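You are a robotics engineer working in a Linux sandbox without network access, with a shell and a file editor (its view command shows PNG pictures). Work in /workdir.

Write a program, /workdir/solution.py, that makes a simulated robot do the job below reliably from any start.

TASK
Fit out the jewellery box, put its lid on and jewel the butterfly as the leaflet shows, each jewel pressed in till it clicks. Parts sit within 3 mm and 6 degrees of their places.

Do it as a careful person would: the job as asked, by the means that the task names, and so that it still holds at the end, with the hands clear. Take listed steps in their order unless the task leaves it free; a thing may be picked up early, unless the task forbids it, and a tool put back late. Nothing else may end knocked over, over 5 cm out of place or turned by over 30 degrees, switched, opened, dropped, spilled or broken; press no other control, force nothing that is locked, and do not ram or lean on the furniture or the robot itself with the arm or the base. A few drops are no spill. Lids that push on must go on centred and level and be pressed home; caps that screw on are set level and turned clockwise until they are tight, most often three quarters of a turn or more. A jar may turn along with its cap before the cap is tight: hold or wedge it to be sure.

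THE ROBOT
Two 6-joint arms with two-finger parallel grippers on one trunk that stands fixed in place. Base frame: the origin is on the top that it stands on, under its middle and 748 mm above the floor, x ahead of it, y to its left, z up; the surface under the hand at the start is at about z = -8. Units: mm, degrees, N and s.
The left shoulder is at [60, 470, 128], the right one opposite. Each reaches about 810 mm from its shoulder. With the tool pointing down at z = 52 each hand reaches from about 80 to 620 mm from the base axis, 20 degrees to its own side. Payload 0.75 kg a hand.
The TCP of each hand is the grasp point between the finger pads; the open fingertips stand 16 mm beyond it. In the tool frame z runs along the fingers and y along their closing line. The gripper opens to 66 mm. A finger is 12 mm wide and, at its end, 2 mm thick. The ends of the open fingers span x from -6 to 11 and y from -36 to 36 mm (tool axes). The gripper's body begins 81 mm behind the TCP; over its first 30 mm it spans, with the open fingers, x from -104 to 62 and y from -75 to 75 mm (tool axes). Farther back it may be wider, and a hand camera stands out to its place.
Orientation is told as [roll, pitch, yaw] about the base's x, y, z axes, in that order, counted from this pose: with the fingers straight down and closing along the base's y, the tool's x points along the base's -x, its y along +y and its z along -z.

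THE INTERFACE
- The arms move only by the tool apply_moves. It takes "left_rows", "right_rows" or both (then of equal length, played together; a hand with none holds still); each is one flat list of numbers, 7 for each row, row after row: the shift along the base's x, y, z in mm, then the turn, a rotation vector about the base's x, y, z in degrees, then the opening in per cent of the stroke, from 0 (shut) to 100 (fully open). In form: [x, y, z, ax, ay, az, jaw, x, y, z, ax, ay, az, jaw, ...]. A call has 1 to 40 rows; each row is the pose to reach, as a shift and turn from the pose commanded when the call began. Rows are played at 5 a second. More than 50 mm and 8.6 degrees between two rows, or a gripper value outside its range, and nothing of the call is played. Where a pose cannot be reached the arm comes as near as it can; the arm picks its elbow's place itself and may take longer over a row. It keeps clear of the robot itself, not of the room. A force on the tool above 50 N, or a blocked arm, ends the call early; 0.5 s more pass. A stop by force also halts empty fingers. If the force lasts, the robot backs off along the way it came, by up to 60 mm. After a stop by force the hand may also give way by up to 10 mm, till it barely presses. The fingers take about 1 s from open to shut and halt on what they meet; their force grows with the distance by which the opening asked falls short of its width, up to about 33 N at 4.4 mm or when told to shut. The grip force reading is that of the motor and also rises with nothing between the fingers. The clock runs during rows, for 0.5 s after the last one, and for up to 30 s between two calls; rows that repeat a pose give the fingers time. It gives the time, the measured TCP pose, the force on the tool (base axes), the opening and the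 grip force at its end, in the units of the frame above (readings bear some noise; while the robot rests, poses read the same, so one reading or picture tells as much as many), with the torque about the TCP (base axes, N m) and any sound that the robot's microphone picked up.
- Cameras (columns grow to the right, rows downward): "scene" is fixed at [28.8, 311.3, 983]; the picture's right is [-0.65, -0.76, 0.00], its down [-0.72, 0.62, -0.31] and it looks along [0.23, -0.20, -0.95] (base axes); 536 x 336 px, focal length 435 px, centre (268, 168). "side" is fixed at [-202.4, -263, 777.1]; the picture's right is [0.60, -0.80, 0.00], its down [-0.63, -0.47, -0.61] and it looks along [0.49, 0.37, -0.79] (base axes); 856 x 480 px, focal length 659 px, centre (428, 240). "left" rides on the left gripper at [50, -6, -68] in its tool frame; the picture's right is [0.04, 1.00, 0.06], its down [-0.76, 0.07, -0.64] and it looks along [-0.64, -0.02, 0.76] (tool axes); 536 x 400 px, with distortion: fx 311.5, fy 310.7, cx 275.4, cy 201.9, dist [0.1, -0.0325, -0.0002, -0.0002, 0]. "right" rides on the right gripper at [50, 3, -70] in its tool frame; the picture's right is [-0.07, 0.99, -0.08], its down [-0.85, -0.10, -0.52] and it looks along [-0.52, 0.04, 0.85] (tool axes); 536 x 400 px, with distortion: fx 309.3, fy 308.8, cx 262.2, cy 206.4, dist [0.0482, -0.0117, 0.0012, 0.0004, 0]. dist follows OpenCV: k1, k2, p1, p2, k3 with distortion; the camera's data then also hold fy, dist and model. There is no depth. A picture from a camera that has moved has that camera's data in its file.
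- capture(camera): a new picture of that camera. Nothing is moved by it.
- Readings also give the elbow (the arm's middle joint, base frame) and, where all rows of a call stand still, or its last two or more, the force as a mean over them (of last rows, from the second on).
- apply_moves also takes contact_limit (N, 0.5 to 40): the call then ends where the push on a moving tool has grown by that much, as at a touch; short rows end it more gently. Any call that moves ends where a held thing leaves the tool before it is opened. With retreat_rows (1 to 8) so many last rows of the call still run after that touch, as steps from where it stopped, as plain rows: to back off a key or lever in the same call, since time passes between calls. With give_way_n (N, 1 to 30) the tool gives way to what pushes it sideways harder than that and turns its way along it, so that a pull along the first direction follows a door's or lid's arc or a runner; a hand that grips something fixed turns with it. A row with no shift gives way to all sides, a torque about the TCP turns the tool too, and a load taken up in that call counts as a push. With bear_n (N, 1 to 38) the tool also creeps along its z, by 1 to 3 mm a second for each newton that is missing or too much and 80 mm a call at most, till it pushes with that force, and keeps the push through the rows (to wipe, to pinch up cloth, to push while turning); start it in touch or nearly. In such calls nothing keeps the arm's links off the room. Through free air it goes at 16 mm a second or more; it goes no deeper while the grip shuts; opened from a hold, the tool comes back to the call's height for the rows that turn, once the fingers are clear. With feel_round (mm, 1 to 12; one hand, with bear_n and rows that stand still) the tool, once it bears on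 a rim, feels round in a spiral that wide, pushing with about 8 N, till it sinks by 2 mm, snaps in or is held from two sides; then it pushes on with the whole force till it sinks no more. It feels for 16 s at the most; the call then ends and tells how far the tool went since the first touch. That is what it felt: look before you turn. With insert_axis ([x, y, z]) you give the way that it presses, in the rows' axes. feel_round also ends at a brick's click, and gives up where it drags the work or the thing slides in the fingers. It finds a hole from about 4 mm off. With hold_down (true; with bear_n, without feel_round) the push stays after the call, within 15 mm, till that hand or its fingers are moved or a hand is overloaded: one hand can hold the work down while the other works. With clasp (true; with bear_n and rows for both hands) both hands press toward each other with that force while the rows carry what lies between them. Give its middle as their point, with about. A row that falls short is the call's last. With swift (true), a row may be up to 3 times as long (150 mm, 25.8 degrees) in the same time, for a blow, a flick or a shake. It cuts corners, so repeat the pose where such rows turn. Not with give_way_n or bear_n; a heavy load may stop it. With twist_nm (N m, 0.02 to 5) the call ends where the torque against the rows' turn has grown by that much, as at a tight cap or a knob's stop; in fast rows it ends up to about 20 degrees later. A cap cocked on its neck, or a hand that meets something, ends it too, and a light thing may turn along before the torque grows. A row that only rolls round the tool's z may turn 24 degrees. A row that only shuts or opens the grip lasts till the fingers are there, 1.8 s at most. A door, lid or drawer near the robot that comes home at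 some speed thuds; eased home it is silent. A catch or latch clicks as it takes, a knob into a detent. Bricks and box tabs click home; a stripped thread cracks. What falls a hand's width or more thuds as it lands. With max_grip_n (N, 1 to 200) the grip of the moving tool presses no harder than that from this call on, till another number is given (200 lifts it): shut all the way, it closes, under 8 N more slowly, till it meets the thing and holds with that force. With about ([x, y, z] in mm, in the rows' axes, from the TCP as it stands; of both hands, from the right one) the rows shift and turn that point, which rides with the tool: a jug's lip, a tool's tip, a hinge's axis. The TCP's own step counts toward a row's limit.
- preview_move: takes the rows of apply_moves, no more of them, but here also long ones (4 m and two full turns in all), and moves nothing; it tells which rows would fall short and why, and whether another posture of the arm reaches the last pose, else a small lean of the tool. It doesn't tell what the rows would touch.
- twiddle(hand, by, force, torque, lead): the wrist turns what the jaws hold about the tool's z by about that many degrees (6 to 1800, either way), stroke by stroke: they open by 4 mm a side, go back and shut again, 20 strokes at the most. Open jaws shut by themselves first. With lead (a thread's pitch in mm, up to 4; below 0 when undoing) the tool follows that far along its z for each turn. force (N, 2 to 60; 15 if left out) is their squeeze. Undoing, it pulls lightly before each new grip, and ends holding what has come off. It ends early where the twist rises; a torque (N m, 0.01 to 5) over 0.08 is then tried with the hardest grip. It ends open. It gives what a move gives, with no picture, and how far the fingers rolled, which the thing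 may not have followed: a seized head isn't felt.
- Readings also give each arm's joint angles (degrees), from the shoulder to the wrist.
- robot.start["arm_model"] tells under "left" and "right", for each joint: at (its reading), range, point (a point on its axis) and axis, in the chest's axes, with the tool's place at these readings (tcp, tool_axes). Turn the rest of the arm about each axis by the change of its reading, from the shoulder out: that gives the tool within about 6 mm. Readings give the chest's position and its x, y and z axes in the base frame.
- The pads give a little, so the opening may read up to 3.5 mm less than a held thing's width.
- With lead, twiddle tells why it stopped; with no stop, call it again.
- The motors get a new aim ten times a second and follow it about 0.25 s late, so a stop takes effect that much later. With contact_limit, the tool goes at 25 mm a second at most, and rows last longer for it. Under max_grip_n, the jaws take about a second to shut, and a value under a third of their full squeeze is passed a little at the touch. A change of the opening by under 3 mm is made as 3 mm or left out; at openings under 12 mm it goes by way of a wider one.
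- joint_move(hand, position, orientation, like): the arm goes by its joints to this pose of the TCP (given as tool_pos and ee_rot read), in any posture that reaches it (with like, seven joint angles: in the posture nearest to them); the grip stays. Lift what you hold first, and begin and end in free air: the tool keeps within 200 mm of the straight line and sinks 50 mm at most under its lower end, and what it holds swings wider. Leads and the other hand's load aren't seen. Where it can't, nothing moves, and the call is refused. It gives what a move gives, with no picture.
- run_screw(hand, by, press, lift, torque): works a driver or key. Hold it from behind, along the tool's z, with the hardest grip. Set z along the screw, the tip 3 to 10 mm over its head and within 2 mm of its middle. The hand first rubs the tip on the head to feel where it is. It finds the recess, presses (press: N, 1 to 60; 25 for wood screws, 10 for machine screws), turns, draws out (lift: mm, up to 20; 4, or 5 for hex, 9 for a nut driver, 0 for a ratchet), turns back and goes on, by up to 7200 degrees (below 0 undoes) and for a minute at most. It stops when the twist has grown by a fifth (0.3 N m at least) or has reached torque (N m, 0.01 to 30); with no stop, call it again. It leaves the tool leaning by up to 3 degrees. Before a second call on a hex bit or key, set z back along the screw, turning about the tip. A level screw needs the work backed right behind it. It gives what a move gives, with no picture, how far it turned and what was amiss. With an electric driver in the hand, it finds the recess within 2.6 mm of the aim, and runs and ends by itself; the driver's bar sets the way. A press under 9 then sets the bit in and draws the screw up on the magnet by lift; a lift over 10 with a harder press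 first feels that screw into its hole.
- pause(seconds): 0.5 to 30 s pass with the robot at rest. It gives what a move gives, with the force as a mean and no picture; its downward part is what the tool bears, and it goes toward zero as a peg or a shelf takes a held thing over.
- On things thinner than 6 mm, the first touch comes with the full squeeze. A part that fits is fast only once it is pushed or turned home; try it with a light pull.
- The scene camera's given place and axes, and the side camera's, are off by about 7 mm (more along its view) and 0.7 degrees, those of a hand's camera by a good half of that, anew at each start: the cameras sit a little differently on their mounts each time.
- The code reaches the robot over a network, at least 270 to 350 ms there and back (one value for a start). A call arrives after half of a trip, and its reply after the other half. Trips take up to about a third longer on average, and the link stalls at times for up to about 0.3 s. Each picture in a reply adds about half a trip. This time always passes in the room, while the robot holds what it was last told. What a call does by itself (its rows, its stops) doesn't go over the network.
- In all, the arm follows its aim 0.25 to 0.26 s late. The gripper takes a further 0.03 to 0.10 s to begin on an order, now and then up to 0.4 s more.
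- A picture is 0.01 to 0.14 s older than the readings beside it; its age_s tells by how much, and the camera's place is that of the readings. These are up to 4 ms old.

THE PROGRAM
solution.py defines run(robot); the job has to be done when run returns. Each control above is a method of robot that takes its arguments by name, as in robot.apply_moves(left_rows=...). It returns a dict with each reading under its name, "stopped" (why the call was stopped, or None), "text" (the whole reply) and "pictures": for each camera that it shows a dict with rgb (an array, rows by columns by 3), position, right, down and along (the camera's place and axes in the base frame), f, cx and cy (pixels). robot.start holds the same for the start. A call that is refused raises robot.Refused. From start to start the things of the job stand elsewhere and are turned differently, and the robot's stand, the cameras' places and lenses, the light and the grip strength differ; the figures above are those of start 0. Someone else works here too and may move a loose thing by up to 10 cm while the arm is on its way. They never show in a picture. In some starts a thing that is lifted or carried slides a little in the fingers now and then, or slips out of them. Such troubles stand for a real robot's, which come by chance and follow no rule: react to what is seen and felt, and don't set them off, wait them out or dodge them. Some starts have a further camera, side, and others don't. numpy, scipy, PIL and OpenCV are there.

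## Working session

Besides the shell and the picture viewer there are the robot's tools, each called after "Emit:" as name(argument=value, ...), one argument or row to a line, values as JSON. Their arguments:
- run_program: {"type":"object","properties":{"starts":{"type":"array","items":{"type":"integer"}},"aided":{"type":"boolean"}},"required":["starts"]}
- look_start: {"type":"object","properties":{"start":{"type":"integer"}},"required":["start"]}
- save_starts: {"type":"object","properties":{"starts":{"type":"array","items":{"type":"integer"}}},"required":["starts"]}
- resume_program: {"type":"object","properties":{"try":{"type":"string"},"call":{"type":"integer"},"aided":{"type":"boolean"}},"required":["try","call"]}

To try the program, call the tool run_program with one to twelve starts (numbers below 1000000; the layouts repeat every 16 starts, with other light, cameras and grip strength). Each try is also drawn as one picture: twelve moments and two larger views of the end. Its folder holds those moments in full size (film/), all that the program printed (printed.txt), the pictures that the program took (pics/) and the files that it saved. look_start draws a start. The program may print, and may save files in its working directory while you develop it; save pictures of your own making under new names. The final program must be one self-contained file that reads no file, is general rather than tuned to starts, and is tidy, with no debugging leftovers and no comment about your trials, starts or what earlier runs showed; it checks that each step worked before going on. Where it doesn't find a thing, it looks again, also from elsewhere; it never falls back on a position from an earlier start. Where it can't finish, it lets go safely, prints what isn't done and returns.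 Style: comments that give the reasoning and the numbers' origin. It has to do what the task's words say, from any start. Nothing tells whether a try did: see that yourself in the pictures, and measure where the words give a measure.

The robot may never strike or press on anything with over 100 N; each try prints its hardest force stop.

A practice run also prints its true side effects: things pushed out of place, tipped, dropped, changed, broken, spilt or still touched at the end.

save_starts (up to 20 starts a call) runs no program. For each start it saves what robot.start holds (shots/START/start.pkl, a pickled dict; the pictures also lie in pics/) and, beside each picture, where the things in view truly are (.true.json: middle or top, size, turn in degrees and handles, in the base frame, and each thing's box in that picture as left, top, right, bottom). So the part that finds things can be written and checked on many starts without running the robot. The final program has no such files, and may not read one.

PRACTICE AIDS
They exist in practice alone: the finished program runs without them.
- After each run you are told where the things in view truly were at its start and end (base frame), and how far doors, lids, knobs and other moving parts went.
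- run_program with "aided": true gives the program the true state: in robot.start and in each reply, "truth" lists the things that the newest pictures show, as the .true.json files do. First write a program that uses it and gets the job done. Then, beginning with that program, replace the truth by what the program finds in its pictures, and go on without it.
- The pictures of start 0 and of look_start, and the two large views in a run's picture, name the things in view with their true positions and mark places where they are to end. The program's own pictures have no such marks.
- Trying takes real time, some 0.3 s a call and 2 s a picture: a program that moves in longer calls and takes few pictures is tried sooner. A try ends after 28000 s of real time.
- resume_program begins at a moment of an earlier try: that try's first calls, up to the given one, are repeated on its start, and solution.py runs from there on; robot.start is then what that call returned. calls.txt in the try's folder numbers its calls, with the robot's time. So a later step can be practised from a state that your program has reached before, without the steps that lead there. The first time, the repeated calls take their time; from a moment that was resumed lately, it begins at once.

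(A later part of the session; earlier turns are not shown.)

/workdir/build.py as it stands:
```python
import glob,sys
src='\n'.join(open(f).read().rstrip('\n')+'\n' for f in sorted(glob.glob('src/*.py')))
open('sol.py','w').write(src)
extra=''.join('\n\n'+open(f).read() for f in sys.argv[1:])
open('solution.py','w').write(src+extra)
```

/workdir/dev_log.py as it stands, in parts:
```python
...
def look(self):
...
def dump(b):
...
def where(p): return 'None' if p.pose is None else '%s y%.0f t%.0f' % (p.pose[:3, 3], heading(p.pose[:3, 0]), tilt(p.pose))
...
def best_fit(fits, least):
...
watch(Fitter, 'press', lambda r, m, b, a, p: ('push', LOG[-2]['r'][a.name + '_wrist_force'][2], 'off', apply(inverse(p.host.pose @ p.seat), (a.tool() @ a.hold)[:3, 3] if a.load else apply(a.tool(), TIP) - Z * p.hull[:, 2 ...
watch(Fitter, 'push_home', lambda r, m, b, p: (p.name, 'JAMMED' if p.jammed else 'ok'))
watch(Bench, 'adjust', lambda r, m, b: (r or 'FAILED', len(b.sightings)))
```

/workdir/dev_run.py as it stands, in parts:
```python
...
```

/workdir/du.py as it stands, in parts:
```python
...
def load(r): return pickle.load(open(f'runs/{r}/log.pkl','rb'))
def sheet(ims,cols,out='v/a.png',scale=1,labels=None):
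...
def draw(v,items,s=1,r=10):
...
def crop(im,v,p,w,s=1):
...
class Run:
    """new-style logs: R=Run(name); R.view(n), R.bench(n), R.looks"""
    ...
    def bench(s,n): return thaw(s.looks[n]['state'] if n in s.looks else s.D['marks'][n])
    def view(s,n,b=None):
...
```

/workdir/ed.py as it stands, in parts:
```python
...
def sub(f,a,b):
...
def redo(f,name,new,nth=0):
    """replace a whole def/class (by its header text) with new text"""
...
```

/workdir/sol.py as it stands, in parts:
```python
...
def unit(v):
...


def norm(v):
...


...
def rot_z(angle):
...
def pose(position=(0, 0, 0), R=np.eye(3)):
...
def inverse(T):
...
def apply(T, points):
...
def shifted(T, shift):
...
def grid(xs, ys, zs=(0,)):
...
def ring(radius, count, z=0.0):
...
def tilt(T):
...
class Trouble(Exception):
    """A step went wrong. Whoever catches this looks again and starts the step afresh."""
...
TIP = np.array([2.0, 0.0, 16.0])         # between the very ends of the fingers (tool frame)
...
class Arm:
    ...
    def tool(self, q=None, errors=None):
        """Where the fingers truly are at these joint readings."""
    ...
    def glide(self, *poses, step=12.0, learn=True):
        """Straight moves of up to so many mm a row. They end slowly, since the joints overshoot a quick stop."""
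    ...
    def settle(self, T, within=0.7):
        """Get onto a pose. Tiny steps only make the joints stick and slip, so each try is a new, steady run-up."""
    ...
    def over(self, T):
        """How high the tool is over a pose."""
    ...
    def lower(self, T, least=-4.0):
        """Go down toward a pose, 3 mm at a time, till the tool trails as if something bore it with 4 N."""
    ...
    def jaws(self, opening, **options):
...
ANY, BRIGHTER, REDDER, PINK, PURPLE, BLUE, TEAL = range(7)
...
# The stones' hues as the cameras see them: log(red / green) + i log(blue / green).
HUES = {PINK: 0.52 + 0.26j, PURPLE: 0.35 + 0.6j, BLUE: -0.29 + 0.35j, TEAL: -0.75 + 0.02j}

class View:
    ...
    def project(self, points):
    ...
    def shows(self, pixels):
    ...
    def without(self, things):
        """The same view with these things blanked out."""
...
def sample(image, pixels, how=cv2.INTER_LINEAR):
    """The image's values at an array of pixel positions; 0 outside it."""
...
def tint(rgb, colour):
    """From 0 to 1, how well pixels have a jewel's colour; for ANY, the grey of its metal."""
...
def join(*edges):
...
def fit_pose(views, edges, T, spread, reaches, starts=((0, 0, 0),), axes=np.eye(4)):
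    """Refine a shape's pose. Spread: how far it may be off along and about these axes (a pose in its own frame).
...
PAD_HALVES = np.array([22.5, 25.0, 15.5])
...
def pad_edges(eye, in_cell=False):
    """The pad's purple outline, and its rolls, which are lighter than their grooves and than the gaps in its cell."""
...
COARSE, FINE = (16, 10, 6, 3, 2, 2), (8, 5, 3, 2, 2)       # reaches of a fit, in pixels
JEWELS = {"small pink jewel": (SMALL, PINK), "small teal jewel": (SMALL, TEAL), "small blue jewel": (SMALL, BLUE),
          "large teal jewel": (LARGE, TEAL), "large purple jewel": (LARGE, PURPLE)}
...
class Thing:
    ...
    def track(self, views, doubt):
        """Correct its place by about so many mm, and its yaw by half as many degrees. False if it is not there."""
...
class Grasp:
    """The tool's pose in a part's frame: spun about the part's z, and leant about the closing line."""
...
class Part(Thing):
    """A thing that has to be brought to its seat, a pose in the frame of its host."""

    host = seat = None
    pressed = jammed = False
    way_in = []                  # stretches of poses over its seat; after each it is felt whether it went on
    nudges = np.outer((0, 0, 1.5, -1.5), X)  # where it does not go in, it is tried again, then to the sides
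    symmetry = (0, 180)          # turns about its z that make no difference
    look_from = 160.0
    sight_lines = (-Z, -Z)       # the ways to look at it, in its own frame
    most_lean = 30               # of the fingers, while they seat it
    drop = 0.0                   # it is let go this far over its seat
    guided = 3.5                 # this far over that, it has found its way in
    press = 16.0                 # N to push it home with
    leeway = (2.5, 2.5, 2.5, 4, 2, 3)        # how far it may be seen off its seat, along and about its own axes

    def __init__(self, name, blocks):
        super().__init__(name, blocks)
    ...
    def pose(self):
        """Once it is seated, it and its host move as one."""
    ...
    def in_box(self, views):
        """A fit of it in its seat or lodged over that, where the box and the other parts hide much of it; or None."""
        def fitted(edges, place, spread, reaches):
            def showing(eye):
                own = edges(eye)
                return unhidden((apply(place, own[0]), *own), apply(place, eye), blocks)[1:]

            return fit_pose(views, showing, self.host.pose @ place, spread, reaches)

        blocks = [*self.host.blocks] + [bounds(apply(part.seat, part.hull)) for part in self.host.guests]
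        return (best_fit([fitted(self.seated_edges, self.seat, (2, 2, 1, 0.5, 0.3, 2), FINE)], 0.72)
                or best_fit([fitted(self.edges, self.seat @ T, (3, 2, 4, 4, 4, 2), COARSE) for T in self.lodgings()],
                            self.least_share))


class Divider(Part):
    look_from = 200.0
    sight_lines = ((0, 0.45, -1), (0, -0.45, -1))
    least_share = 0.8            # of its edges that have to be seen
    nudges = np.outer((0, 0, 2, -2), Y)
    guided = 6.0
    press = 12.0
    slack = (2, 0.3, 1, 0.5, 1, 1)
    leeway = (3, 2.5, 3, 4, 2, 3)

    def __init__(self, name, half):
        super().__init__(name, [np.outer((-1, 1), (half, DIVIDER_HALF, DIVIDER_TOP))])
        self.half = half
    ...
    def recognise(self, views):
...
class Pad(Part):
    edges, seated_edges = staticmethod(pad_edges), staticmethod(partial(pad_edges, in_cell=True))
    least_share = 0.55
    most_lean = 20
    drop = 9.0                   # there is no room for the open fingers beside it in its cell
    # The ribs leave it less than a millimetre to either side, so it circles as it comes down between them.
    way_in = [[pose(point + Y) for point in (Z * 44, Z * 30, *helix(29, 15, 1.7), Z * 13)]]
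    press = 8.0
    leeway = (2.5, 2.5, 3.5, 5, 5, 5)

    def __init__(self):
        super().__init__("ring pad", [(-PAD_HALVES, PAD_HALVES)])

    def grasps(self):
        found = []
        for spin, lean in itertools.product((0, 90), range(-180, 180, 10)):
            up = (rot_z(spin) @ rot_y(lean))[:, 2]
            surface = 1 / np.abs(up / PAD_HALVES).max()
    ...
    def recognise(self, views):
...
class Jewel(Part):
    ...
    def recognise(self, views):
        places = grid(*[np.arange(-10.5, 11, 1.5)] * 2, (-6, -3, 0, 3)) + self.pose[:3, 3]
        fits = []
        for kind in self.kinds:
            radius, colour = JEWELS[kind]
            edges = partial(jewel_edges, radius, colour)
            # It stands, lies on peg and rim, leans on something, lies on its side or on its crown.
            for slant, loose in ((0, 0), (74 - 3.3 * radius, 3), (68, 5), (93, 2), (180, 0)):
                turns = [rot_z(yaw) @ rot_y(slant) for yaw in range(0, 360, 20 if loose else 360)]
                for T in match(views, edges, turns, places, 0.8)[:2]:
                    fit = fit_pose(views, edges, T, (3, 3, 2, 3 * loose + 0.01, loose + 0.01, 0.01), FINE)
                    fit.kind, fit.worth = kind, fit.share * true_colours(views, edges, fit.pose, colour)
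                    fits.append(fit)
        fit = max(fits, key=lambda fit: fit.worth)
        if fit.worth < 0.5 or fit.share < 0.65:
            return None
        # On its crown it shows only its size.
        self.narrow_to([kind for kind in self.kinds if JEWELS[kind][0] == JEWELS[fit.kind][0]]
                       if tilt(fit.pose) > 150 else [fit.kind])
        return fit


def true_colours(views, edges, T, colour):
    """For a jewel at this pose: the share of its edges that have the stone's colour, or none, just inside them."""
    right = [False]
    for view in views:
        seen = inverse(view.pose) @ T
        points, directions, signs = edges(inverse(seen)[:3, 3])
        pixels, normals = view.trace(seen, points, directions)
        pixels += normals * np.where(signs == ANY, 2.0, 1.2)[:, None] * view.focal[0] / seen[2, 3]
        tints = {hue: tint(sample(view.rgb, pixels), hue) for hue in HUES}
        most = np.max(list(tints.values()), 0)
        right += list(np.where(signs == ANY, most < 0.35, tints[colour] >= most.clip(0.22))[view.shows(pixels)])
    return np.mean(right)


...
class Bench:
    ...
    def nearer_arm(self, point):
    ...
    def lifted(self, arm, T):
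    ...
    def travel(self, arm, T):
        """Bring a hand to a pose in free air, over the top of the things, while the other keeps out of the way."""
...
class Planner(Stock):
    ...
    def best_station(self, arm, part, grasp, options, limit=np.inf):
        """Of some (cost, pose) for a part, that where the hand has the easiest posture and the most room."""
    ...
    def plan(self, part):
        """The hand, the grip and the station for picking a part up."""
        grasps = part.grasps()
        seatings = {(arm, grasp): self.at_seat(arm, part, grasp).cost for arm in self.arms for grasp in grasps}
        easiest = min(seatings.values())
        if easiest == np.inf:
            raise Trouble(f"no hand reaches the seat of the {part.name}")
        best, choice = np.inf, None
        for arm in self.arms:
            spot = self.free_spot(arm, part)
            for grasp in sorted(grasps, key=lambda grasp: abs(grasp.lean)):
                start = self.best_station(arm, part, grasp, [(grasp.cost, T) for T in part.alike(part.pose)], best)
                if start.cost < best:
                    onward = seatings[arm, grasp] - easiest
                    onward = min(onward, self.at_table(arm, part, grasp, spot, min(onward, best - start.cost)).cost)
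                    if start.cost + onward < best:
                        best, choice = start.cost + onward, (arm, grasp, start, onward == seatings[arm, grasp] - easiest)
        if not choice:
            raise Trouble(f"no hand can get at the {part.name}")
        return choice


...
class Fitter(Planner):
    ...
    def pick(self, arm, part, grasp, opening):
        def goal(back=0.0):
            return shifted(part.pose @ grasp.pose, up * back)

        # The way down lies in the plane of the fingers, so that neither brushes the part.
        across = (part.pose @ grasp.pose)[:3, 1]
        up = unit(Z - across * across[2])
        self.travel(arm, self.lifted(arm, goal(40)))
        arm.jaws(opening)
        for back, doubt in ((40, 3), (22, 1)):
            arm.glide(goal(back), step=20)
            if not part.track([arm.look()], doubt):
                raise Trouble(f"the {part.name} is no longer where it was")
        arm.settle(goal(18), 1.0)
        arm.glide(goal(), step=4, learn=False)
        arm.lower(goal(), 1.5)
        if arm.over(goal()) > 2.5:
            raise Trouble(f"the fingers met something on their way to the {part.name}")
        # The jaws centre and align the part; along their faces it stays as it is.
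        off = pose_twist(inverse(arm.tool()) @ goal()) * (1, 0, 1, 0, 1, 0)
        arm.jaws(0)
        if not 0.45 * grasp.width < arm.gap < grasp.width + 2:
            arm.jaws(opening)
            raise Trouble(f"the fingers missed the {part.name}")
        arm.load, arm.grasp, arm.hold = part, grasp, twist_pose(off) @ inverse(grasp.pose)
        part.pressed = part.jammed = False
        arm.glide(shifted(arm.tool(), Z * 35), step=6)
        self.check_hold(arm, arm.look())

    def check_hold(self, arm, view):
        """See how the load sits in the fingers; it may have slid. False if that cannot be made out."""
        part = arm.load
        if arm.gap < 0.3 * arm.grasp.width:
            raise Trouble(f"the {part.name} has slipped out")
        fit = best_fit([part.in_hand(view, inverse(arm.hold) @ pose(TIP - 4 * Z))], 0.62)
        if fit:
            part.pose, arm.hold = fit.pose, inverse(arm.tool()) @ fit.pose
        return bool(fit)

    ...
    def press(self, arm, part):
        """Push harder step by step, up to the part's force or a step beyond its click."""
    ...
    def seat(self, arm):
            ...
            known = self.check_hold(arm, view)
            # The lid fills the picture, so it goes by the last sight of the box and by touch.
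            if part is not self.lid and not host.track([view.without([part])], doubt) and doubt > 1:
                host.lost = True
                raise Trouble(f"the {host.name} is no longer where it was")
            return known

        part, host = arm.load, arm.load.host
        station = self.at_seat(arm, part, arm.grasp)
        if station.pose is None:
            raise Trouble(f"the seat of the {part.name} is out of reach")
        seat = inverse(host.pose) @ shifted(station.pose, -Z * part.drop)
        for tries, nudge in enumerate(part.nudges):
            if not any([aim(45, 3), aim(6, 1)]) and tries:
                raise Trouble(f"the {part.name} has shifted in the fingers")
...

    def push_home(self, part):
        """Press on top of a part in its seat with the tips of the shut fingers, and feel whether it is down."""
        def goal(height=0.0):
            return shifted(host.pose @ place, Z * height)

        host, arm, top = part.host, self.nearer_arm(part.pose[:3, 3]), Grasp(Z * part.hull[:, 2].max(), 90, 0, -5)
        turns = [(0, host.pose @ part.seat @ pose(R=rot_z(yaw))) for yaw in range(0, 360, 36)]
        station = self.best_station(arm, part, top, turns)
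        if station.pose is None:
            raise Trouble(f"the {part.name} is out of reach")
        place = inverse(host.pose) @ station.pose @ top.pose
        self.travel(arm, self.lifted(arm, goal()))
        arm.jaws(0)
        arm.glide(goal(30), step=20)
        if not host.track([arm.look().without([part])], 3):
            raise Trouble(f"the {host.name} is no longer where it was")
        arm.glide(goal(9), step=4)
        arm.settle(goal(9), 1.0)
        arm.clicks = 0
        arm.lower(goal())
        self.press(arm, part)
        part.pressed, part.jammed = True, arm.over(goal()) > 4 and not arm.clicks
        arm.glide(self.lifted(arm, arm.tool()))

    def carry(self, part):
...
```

View /workdir/v/a.png

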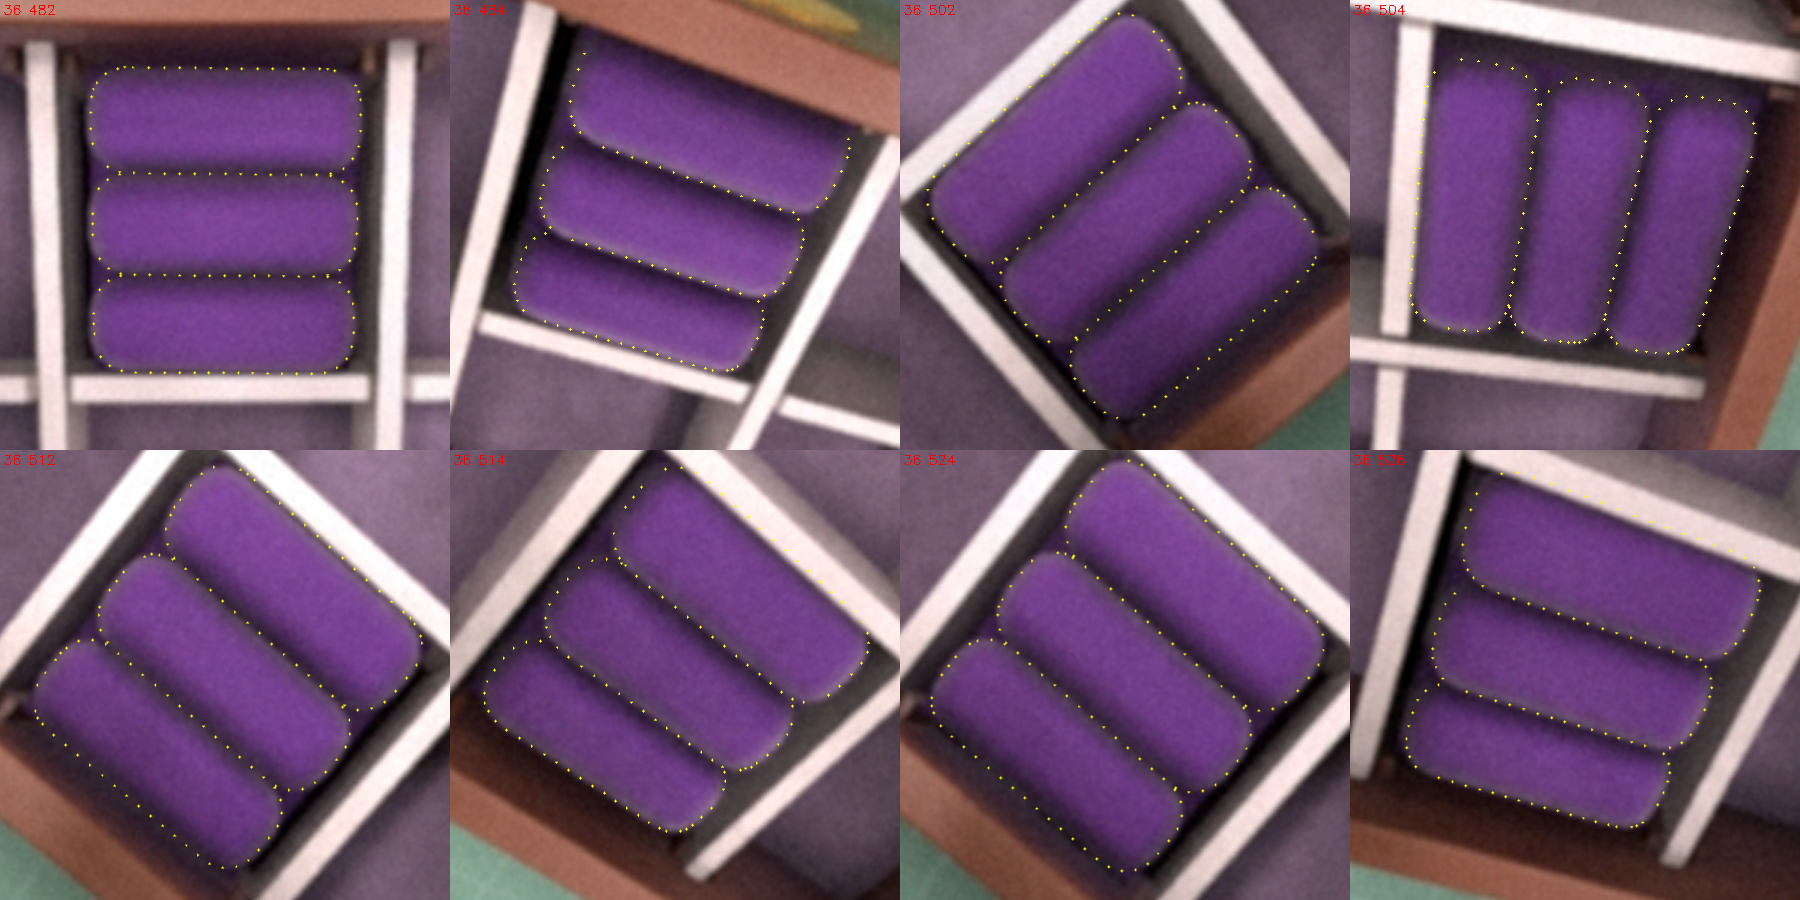

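```bash
cd /workdir && cat > /tmp/e3.py <<'E'
from ed import *
redo(45,'in_hand','''
    def held_edges(self, grip, gap):
        return self.edges

    def in_hand(self, view, grip, fresh):
        """A fit of how it sits in the fingers. The grip has the tool's axes and lies where the fingers press.

        One picture can hardly tell a shift across the fingers from one along them. A fresh grip errs across them;
        later on, the part can have slid toward their tips or swivelled.
        """
        spread, starts = np.array(self.slack, float), [(0,), (3,), (-3,)]
        if not fresh:
            spread[[0, 2]], starts = (0.5, 3), [(0,), (0, 0, 4), (0, 0, 0, 0, 10), (0, 0, 0, 0, -10)]
        return fit_pose([view], self.held_edges(grip, view.gap), self.pose, spread, COARSE, starts, grip)
''',0)
redo(45,'in_hand','''
    def held_edges(self, grip, gap):
        def squashed(eye):
            points, directions, signs = pad_edges(eye / scale)
            return points * scale, unit(directions * scale), signs

        scale = np.where(np.abs(grip[:3, 1]) > 0.7, gap / 2 / PAD_HALVES, 1)
        return squashed
''',1)
sub(45,'''    press = 8.0
    leeway = (2.5, 2.5, 3.5, 5, 5, 5)''','''    press = 8.0
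    slack = (1.5, 0.2, 1, 0.5, 4, 0.5)
    leeway = (3, 3.2, 3.5, 5, 5, 5.5)''')
sub(45,'''        return (best_fit([fitted(self.seated_edges, self.seat, (2, 2, 1, 0.5, 0.3, 2), FINE)], 0.72)
''','''        return (best_fit([fitted(self.seated_edges, self.seat, (2, 2, 1, 0.5, 0.3, 2), FINE)], 0.9 * self.least_share)
''')
sub(80,'''        arm.glide(shifted(arm.tool(), Z * 35), step=6)
        self.check_hold(arm, arm.look())
''','''        self.check_hold(arm, arm.look(), fresh=True)
        arm.glide(shifted(arm.tool(), Z * 35), step=6)
''')
sub(80,'def check_hold(self, arm, view):','def check_hold(self, arm, view, fresh=False):')
sub(80,'pose(TIP - 4 * Z))], 0.62)','pose(TIP - 4 * Z), fresh)], 0.75 * part.least_share)')
sub(45,'''    least_share = 0.8            # of its edges that have to be seen
''','')
sub(45,'''    look_from = 160.0
''','''    least_share = 0.8            # of its edges that have to be seen to recognise it
    look_from = 160.0
''')
redo(70,'at_seat','''
    def at_seat(self, arm, part, grasp, turns):
        """The best way to get to a part's seat. The nearer the camera is to the host's middle, the more it sees."""
        seats = [shifted(part.seat, Z * part.drop) @ pose(R=rot_z(yaw)) for yaw in turns]
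        options = [(0.1 * norm(apply(T @ grasp.pose, 30 * X)[:2]), part.host.pose @ T) for T in seats]
        return self.best_station(arm, part, grasp, options if abs(grasp.lean) <= part.most_lean else [])
''')
sub(70,'''        seatings = {(arm, grasp): self.at_seat(arm, part, grasp).cost for arm in self.arms for grasp in grasps}
''','''        seatings = {(arm, grasp): self.at_seat(arm, part, grasp, part.symmetry).cost
                    for arm in self.arms for grasp in grasps}
''')
sub(80,'self.at_seat(arm, part, arm.grasp)','self.at_seat(arm, part, arm.grasp, part.symmetry)')
redo(80,'push_home','''
    def push_home(self, part):
        """Press on top of a part in its seat with the tips of the shut fingers, and feel whether it is down."""
        def goal(height=0.0):
            return shifted(host.pose @ place, Z * (height - part.drop))

        host, arm, top = part.host, self.nearer_arm(part.pose[:3, 3]), Grasp(Z * part.hull[:, 2].max(), 90, 0, -5)
        station = self.at_seat(arm, part, top, range(0, 360, 30))
        if station.pose is None:
            raise Trouble(f"the {part.name} is out of reach")
        place = inverse(host.pose) @ station.pose @ top.pose
        self.travel(arm, self.lifted(arm, goal()))
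        arm.jaws(0)
        arm.glide(goal(45), step=20)
        if not host.track([arm.look().without([part])], 3):
            raise Trouble(f"the {host.name} is no longer where it was")
        arm.glide(goal(9), step=8)
        arm.settle(goal(9), 1.0)
        arm.clicks = 0
        arm.lower(goal())
        self.press(arm, part)
        part.pressed, part.jammed = True, arm.over(goal()) > 4 and not arm.clicks and arm.aim_known
        arm.glide(self.lifted(arm, arm.tool()))
''')
E
python3 /tmp/e3.py; python3 build.py dev_log.py dev_run.py; cat > t33.py <<'E'
# all hypotheses for logged jewel inspections
from du import *; from sol import *; import sol,sys,time
np.set_printoptions(precision=1)
J=pickle.load(open('jw.pkl','rb')); part=int(sys.argv[1]); RR={}; out=[]
for r,n1,n2,k,t in J[part::2]:
    if r not in RR: RR={r:Run(r)}
    R=RR[r]; b=R.bench(n2); V=[R.view(m,b) for m in (n1,n2)]; j=b.jewels[k]; fits=[]
    f0=sol.fit_pose
    def fp(*a,**k): f=f0(*a,**k); f.T0=a[2]; fits.append(f); return f
    sol.fit_pose=fp; kinds=j.kinds; g=j.recognise(V); sol.fit_pose=f0
    out.append((r,n1,n2,t,kinds,b.table,g and vars(g),[vars(f) for f in fits]))
pickle.dump(out,open('jw%d.pkl'%part,'wb'))
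E
export OMP_NUM_THREADS=1; time (python3 t33.py 0 & python3 t33.py 1; wait)
cat > t34.py <<'E'
from du import *; from sol import *
O=sorted(pickle.load(open('jw0.pkl','rb'))+pickle.load(open('jw1.pkl','rb')),key=lambda o:o[:2])
print(len(O))
for r,n1,n2,t,kinds,table,g,F in O:
    cls=lambda a:0 if a<10 else 1 if a<160 else 2
    w=[max([f['worth'] for f in F if cls(tilt(f['pose']))==c]) for c in range(3)]
    if t is None or t['name'] not in kinds:
        if max(w)>0.42: print(r,n2,'none',t and t['name'],len(kinds),np.round(w,2),'ACCEPTED' if g else '')
        continue
    c=cls(t['tilt']); m=w[c]-max(np.delete(w,c))
    if c or m<0.12 or not g or g['kind']!=t['name']: print(r,n2,t['name'],t['tilt'],np.round(w,2),g and (g['kind'],'%.2f'%g['share'],int(tilt(g['pose']))),'z %.1f'%(t['centre'][2]-table))
E
python3 t34.py
```

```text
305
020_start32 682 small teal jewel 0 [0.65 0.53 0.18] ('small teal jewel', '0.72', 0) z 63.3
020_start32 915 none None 5 [0.93 0.46 0.25] ACCEPTED
020_start33 456 small pink jewel 180 [0.04 0.29 0.92] ('small pink jewel', '0.93', 179) z 10.7
020_start36 678 large teal jewel 0 [0.81 0.73 0.08] ('large teal jewel', '0.93', 0) z 10.4
020_start36 682 small teal jewel 0 [0.58 0.66 0.29] ('small teal jewel', '0.67', 56) z 14.4
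020_start36 693 small teal jewel 0 [0.61 0.69 0.16] ('small teal jewel', '0.70', 45) z 14.4
020_start36 703 small teal jewel 0 [0.62 0.61 0.23] ('small teal jewel', '0.72', 0) z 14.4
020_start36 744 small teal jewel 0 [0.68 0.57 0.15] ('small teal jewel', '0.78', 0) z 65.4
020_start36 762 small teal jewel 0 [0.64 0.55 0.03] ('small teal jewel', '0.75', 0) z 63.4
020_start36 766 small teal jewel 0 [0.63 0.58 0.29] ('small teal jewel', '0.76', 0) z 14.4
020_start36 802 small teal jewel 0 [0.62 0.54 0.14] ('small teal jewel', '0.70', 0) z 63.4
020_start36 806 small blue jewel 0 [0.68 0.63 0.29] ('small blue jewel', '0.86', 0) z 14.4
020_start36 979 large purple jewel 0 [0.79 0.68 0.01] ('large purple jewel', '0.90', 0) z 15.4
020_start38 720 small pink jewel 93 [0.13 0.61 0.42] ('small pink jewel', '0.90', 90) z 8.4
020_start38 745 small pink jewel 43 [0.22 0.67 0.35] ('small pink jewel', '0.91', 40) z 8.4
020_start38 766 large purple jewel 180 [0.04 0.29 0.99] ('large teal jewel', '0.99', 179) z 10.4
020_start38 805 small pink jewel 42 [0.25 0.95 0.27] ('small pink jewel', '1.00', 41) z 8.4
020_start38 944 large purple jewel 180 [0.05 0.26 0.97] ('large teal jewel', '0.98', 179) z 10.4
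020_start38 974 large purple jewel 180 [0.03 0.24 0.99] ('large teal jewel', '0.99', 179) z 10.4
020_start38 979 small pink jewel 180 [0.04 0.27 0.98] ('small pink jewel', '0.99', 179) z 9.4
020_start38 1010 small pink jewel 93 [0.17 0.75 0.47] ('small pink jewel', '0.91', 90) z 8.4
020_start38 1037 small pink jewel 43 [0.22 0.77 0.36] ('small pink jewel', '0.93', 40) z 8.4
020_start38 1056 small pink jewel 43 [0.36 0.87 0.27] ('small pink jewel', '0.96', 40) z 8.4
020_start38 1085 small pink jewel 0 [0.65 0.57 0.33] ('small pink jewel', '0.84', 0) z 9.4
020_start38 1138 small pink jewel 61 [0.22 0.8  0.46] ('small pink jewel', '0.97', 59) z 9.4
020_start38 1165 small pink jewel 43 [0.26 0.87 0.33] ('small pink jewel', '0.99', 40) z 8.4
020_start38 1242 small pink jewel 32 [0.52 0.94 0.35] ('small pink jewel', '0.94', 32) z 67.4
020_start38 1252 small pink jewel 32 [0.39 0.89 0.27] ('small pink jewel', '0.93', 33) z 67.4
020_start38 1290 small pink jewel 32 [0.48 0.84 0.25] ('small pink jewel', '0.88', 35) z 67.4
020_start41 456 small pink jewel 130 [0.05 0.3  0.63] None z 13.2
020_start41 493 small pink jewel 130 [0.04 0.35 0.63] None z 13.2
020_start41 567 large teal jewel 0 [0.74 0.66 0.29] ('large teal jewel', '0.90', 0) z 19.2
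020_start41 593 small pink jewel 130 [0.03 0.33 0.62] None z 13.2
020_start41 611 none None 5 [0.15 0.46 0.25] 
020_start41 615 none None 5 [0.17 0.46 0.23] 
020_start41 642 small pink jewel 130 [0.03 0.33 0.64] None z 13.2
020_start41 720 small blue jewel 0 [0.74 0.68 0.34] ('small blue jewel', '0.87', 0) z 18.2
020_start41 742 small pink jewel 130 [0.04 0.31 0.64] None z 13.2
020_start41 751 none None 5 [0.15 0.44 0.26] 
020_start41 764 none None 5 [0.17 0.47 0.23] 
020_start41 791 small pink jewel 130 [0.03 0.32 0.59] None z 13.2
020_start41 796 none None 5 [0.29 0.38 0.43] 
020_start41 809 none None 5 [0.04 0.42 0.53] 
020_start41 895 small pink jewel 130 [0.04 0.33 0.68] ('large teal jewel', '0.68', 179) z 13.2
020_start41 920 none None 5 [0.14 0.47 0.25] 
020_start41 924 none None 5 [0.17 0.48 0.22] 
020_start41 951 small pink jewel 130 [0.03 0.32 0.66] ('small pink jewel', '0.67', 179) z 13.2
020_start41 962 small pink jewel 130 [0.03 0.35 0.64] None z 13.2
020_start41 999 small pink jewel 130 [0.03 0.33 0.59] None z 13.2
020_start41 1012 none None 5 [0.07 0.3  0.44] 
020_start41 1073 large teal jewel 0 [0.71 0.67 0.27] ('large teal jewel', '0.89', 0) z 19.2
020_start41 1077 small blue jewel 0 [0.75 0.63 0.36] ('small blue jewel', '0.84', 0) z 18.2
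020_start41 1099 small pink jewel 130 [0.04 0.25 0.63] None z 13.2
020_start41 1118 none None 5 [0.16 0.38 0.43] 
020_start41 1123 none None 5 [0.13 0.49 0.23] 
020_start41 1127 none None 5 [0.15 0.5  0.24] 
020_start41 1154 small pink jewel 130 [0.03 0.33 0.61] None z 13.2
020_start41 1224 large teal jewel 0 [0.76 0.68 0.26] ('large teal jewel', '0.87', 0) z 19.2
020_start41 1238 small teal jewel 0 [0.84 0.72 0.31] ('small teal jewel', '0.91', 0) z 18.2
020_start41 1250 small pink jewel 130 [0.04 0.36 0.61] None z 13.2
020_start41 1260 none None 5 [0.03 0.35 0.46] 
020_start41 1270 none None 5 [0.17 0.48 0.26] 
020_start41 1274 none None 5 [0.15 0.45 0.23] 
020_start42 721 small pink jewel 44 [0.35 0.97 0.33] ('small pink jewel', '0.97', 43) z 10.3
020_start42 794 large teal jewel 0 [0.92 0.82 0.01] ('large teal jewel', '0.93', 0) z 12.3
020_start42 842 small teal jewel 0 [0.82 0.74 0.37] ('small teal jewel', '0.96', 0) z 16.3
020_start42 971 small blue jewel 0 [0.9  0.78 0.02] ('small blue jewel', '0.91', 0) z 16.3
020_start46 777 small blue jewel 0 [0.7  0.73 0.07] ('small blue jewel', '0.75', 44) z 15.3
020_start46 809 small blue jewel 43 [0.39 0.97 0.19] ('small blue jewel', '0.99', 43) z 8.3
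020_start46 850 small blue jewel 43 [0.61 0.94 0.27] ('small blue jewel', '0.94', 43) z 8.3
020_start46 988 large purple jewel 33 [0.26 0.68 0.24] ('large purple jewel', '0.97', 33) z 10.3
020_start47 781 small teal jewel 0 [0.65 0.65 0.5 ] ('small teal jewel', '0.93', 0) z 14.6
020_start47 923 small blue jewel 0 [0.62 0.56 0.26] ('small blue jewel', '0.91', 0) z 14.6
020_start47 1053 large purple jewel 0 [0.37 0.46 0.  ] None z 15.6
020_start47 1123 large purple jewel 0 [0.51 0.45 0.  ] ('large purple jewel', '0.96', 0) z 15.6
real	4m23.180s
user	8m31.704s
sys	0m2.141s
```

```bash
cd /workdir && cat > t35.py <<'E'
from du import *; from sol import *
O=sorted(pickle.load(open('jw0.pkl','rb'))+pickle.load(open('jw1.pkl','rb')),key=lambda o:o[:2])
RR={}; H={}; ims=[];lab=[]
def hue(c): l=np.log(c+20); return np.c_[l[:,0]-l[:,1],l[:,2]-l[:,1]]
for r,n1,n2,t,kinds,table,g,F in O:
    if r not in RR:
        RR={r:Run(r)}; R=RR[r]
        for n,l in R.looks.items():
            if 'take_stock' in l['tag'] and n<140:
                b=R.bench(min(k for k in R.D['marks'])); v=R.view(n,b)
                for d in b.dividers:
                    if d.lost: continue
                    px=v.project(apply(d.pose,grid(np.linspace(-20,20,9),[0],[14]))); c=sample(v.rgb,px)[v.shows(px)]
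                    if len(c): H.setdefault((r,l['h']),{}).setdefault('W',[]).append(np.r_[np.median(hue(c),0),np.median(c)/100])
    if not t or t['tilt']>3 or t['name'] not in kinds: continue
    f=max([f for f in F if tilt(f['pose'])<3 and f['kind']==t['name']],key=lambda f:f['share'])
    b=R.bench(n2)
    for n in (n1,n2):
        v=R.view(n,b); rad=JEWELS[t['name']][0]; px=v.project(apply(f['pose'],np.vstack([ring(rad-2.5,24,6),ring(rad-4.5,12,7)]))); c=sample(v.rgb,px)[v.shows(px)]
        if len(c): H.setdefault((r,v.arm.name),{}).setdefault(t['name'].split()[1][:2],[]).append(np.r_[np.median(hue(c),0),np.median(c)/100])
        if (r[-2:],n2) in (('47',1053),('47',1123),('47',781),('47',923),('36',682),('46',777)): ims.append(crop(draw(v,[(f['pose'],partial(jewel_edges,*JEWELS[t['name']]))],3,10),v,f['pose'][:3,3],90,3)); lab.append('%s %d'%(r[-2:],n))
for k,h in H.items(): print(k[0][-2:],k[1][0],' '.join('%s%s±%d'%(c,(np.mean(h[c],0)*100).astype(int),100*np.std(h[c],0)[:2].max()) for c in ('W','pi','pu','bl','te') if c in h))
sheet(ims,6,labels=lab)
E
export OMP_NUM_THREADS=1; python3 t35.py 2>&1 | tail -30
```

```text
32 l W[  8  -4 213]±1 pi[ 71  19 106]±2 pu[44 52 94]±3 bl[-21  34  92]±3 te[-59  -4 101]±9
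32 r W[  1   0 241]±1 pi[ 68  20 126]±1 pu[ 43  60 125]±2 te[-63   5 114]±6
33 l W[  0   0 252]±0 pi[ 47  28 134]±1
33 r W[  0  -1 254]±1
36 l W[  3   0 243]±1 pi[ 63  29 101]±1 pu[36 51 92]±2 bl[-21  32  82]±2 te[-52  -3  86]±6
36 r W[  0  -1 248]±0
38 l W[ -9  -8 203]±0 pi[ 33   8 117]±1
38 r W[  2   1 224]±1 pi[ 48  21 121]±0
41 l W[  0   0 254]±0 pi[ 53  27 116]±1 pu[30 50 98]±1 bl[-22  32  97]±2 te[-51   0 104]±4
41 r W[  0   0 246]±1 pi[ 53  23 148]±3 pu[ 31  49 100]±1 bl[-23  34 101]±0
42 l pi[63 33 99]±2 pu[32 56 76]±2 bl[-29  36  75]±4 te[-63  -2  74]±7
42 r pu[28 42 70]±1 bl[-22  24  68]±0 te[-51  -8  72]±1
46 l W[  0  -1 253]±2 pi[ 58  20 108]±2 pu[30 49 86]±2 bl[-32  31  97]±4 te[-68  -5  96]±7
46 r W[  0   0 250]±1
47 l W[ -1   0 239]±1 pi[ 50  17 108]±2 pu[26 46 89]±2 bl[-32  30  86]±2 te[-63  -5  97]±4
47 r W[  2  -4 246]±3 pi[ 68  19 118]±0 pu[ 42  44 104]±2 bl[-18  26  91]±1 te[-43  -8  92]±0
51 r W[ -2   1 214]±0 pi[ 55  31 121]±1 pu[28 57 90]±3 bl[-38  40  86]±3 te[-83   1 108]±12
51 l W[  4  -5 224]±1 pi[ 63  20 105]±0 pu[ 38  62 106]±4 bl[-28  41  94]±0 te[-71   5 107]±4
```

View /workdir/v/a.png

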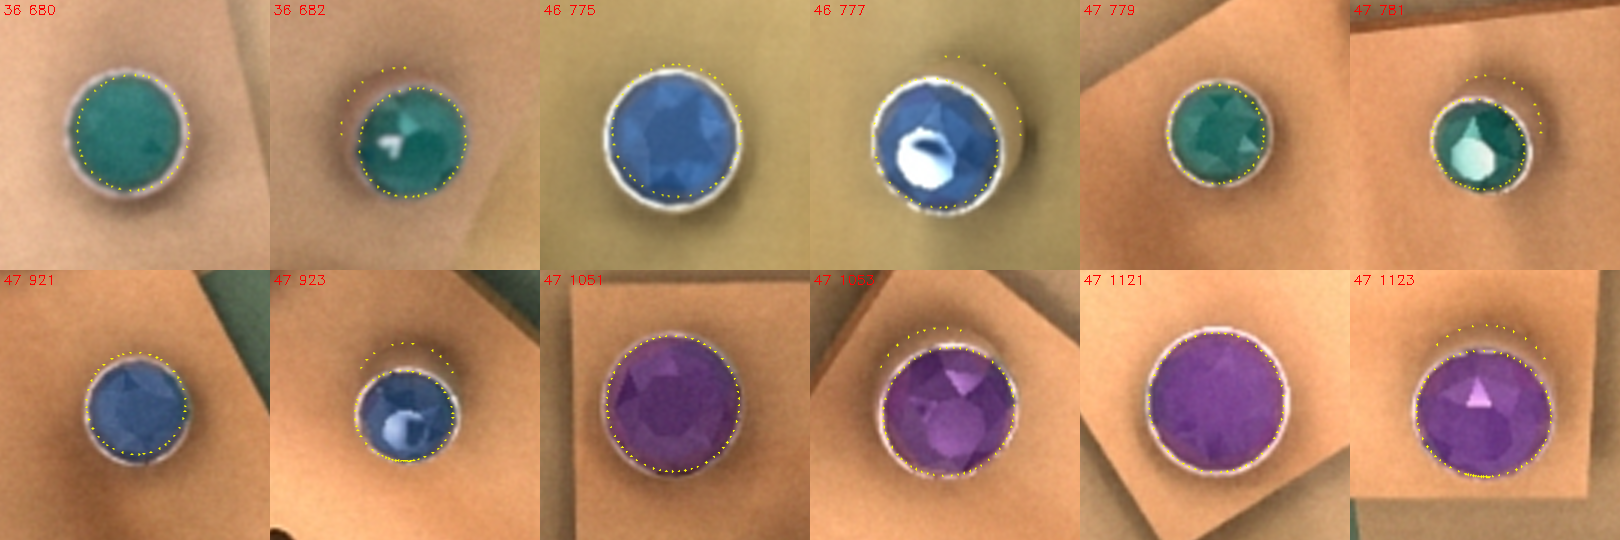

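```bash
cd /workdir && cat > /tmp/e4.py <<'E'
from ed import *
sub(30,'HUES = {PINK: 0.52 + 0.26j, PURPLE: 0.35 + 0.6j, BLUE: -0.29 + 0.35j, TEAL: -0.75 + 0.02j}','HUES = {PINK: 0.54 + 0.24j, PURPLE: 0.35 + 0.55j, BLUE: -0.27 + 0.34j, TEAL: -0.68 + 0j}')
sub(45,'''            # It stands, lies on peg and rim, leans on something, lies on its side or on its crown.
            for slant, loose in ((0, 0), (74 - 3.3 * radius, 3), (68, 5), (93, 2), (180, 0)):''','''            # It stands, lies on peg and rim, leans on something, lies on its side, on a facet or on its crown.
            for slant, loose in ((0, 0), (74 - 3.3 * radius, 3), (68, 5), (93, 2), (132, 6), (180, 0)):''')
sub(45,'''        fit = max(fits, key=lambda fit: fit.worth)
''','''        # A standing jewel's bezel mirrors the ground and hardly shows, so it gets a head start.
        fit = max(fits, key=lambda fit: fit.worth * (1.25 if tilt(fit.pose) < 5 else 1))
''')
sub(45,'''        pixels += normals * np.where(signs == ANY, 2.0, 1.2)[:, None] * view.focal[0] / seen[2, 3]
        tints = {hue: tint(sample(view.rgb, pixels), hue) for hue in HUES}
        most = np.max(list(tints.values()), 0)
        right += list(np.where(signs == ANY, most < 0.35, tints[colour] >= most.clip(0.22))[view.shows(pixels)])
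''','''        # Colours bleed across an edge, yet a stone may show as no more than a sliver: so two depths are tried.
        inside = pixels + np.multiply.outer((1.2, 2.6), normals) * view.focal[0] / seen[2, 3]
        tints = {hue: tint(sample(view.rgb, inside), hue) for hue in HUES}
        most = np.max(list(tints.values()), 0)
        fitting = np.where(signs == ANY, most[1] < 0.35, (tints[colour] >= most.clip(0.22)).any(0))
        right += list(fitting[view.shows(pixels)])
''')
E
python3 /tmp/e4.py; python3 build.py dev_log.py dev_run.py; export OMP_NUM_THREADS=1; time (python3 t33.py 0 & python3 t33.py 1; wait); sed -i 's/if c or m<0.12 or not g/if (c and m<0.3) or m<0.05 or (g and abs(tilt(g["pose"])-t["tilt"])>6) or not g/' t34.py; python3 t34.py
```

```text
305
020_start32 915 none None 5 [0.93 0.45 0.21] ACCEPTED
020_start33 456 small pink jewel 180 [0.04 0.76 0.92] ('small pink jewel', '0.93', 179) z 10.7
020_start36 682 small teal jewel 0 [0.68 0.65 0.26] ('small teal jewel', '0.69', 0) z 14.4
020_start36 693 small teal jewel 0 [0.7  0.69 0.01] ('small teal jewel', '0.71', 0) z 14.4
020_start38 766 large purple jewel 180 [0.04 0.51 0.99] ('large teal jewel', '0.99', 179) z 10.4
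020_start38 783 none None 5 [0.17 0.56 0.29] 
020_start38 944 large purple jewel 180 [0.05 0.53 0.99] ('large teal jewel', '1.00', 176) z 10.4
020_start38 974 large purple jewel 180 [0.03 0.55 0.99] ('large teal jewel', '0.99', 179) z 10.4
020_start41 456 small pink jewel 130 [0.05 0.82 0.63] ('small pink jewel', '0.90', 126) z 13.2
020_start41 462 none None 5 [0.06 0.44 0.32] 
020_start41 466 none None 5 [0.22 0.45 0.19] 
020_start41 493 small pink jewel 130 [0.04 0.79 0.63] ('small pink jewel', '0.88', 127) z 13.2
020_start41 593 small pink jewel 130 [0.03 0.86 0.62] ('small pink jewel', '0.93', 127) z 13.2
020_start41 611 none None 5 [0.15 0.44 0.24] 
020_start41 615 none None 5 [0.16 0.46 0.21] 
020_start41 642 small pink jewel 130 [0.03 0.83 0.64] ('small pink jewel', '0.93', 127) z 13.2
020_start41 647 none None 5 [0.38 0.43 0.34] 
020_start41 742 small pink jewel 130 [0.04 0.82 0.64] ('small pink jewel', '0.90', 127) z 13.2
020_start41 751 none None 5 [0.19 0.44 0.24] 
020_start41 755 none None 5 [0.2  0.38 0.43] 
020_start41 764 none None 5 [0.16 0.45 0.22] 
020_start41 768 none None 5 [0.23 0.43 0.35] 
020_start41 791 small pink jewel 130 [0.03 0.85 0.59] ('small pink jewel', '0.93', 128) z 13.2
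020_start41 809 none None 5 [0.05 0.42 0.53] 
020_start41 895 small pink jewel 130 [0.04 0.85 0.68] ('small pink jewel', '0.93', 127) z 13.2
020_start41 900 none None 5 [0.06 0.43 0.34] 
020_start41 915 none None 5 [0.2  0.44 0.31] 
020_start41 920 none None 5 [0.14 0.43 0.24] 
020_start41 951 small pink jewel 130 [0.03 0.8  0.66] ('small pink jewel', '0.88', 127) z 13.2
020_start41 962 small pink jewel 130 [0.03 0.82 0.64] ('small pink jewel', '0.92', 127) z 13.2
020_start41 976 none None 5 [0.08 0.44 0.32] 
020_start41 999 small pink jewel 130 [0.03 0.83 0.59] ('small pink jewel', '0.94', 127) z 13.2
020_start41 1012 none None 5 [0.07 0.49 0.44] 
020_start41 1099 small pink jewel 130 [0.04 0.76 0.63] ('small pink jewel', '0.88', 127) z 13.2
020_start41 1104 none None 5 [0.06 0.43 0.36] 
020_start41 1109 none None 5 [0.08 0.45 0.42] 
020_start41 1118 none None 5 [0.2  0.43 0.38] 
020_start41 1123 none None 5 [0.14 0.48 0.23] 
020_start41 1127 none None 5 [0.15 0.48 0.21] 
020_start41 1154 small pink jewel 130 [0.03 0.83 0.61] ('small pink jewel', '0.91', 127) z 13.2
020_start41 1163 none None 5 [0.06 0.45 0.38] 
020_start41 1250 small pink jewel 130 [0.04 0.83 0.61] ('small pink jewel', '0.90', 127) z 13.2
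020_start41 1260 none None 5 [0.03 0.53 0.45] 
020_start41 1265 none None 5 [0.35 0.43 0.35] 
020_start41 1270 none None 5 [0.2  0.45 0.25] 
020_start41 1278 none None 5 [0.26 0.42 0.36] 
020_start46 850 small blue jewel 43 [0.68 0.94 0.23] ('small blue jewel', '0.94', 43) z 8.3
020_start47 1098 none None 1 [0.07 0.42 0.35] 
real	5m12.833s
user	10m9.444s
sys	0m2.483s
```

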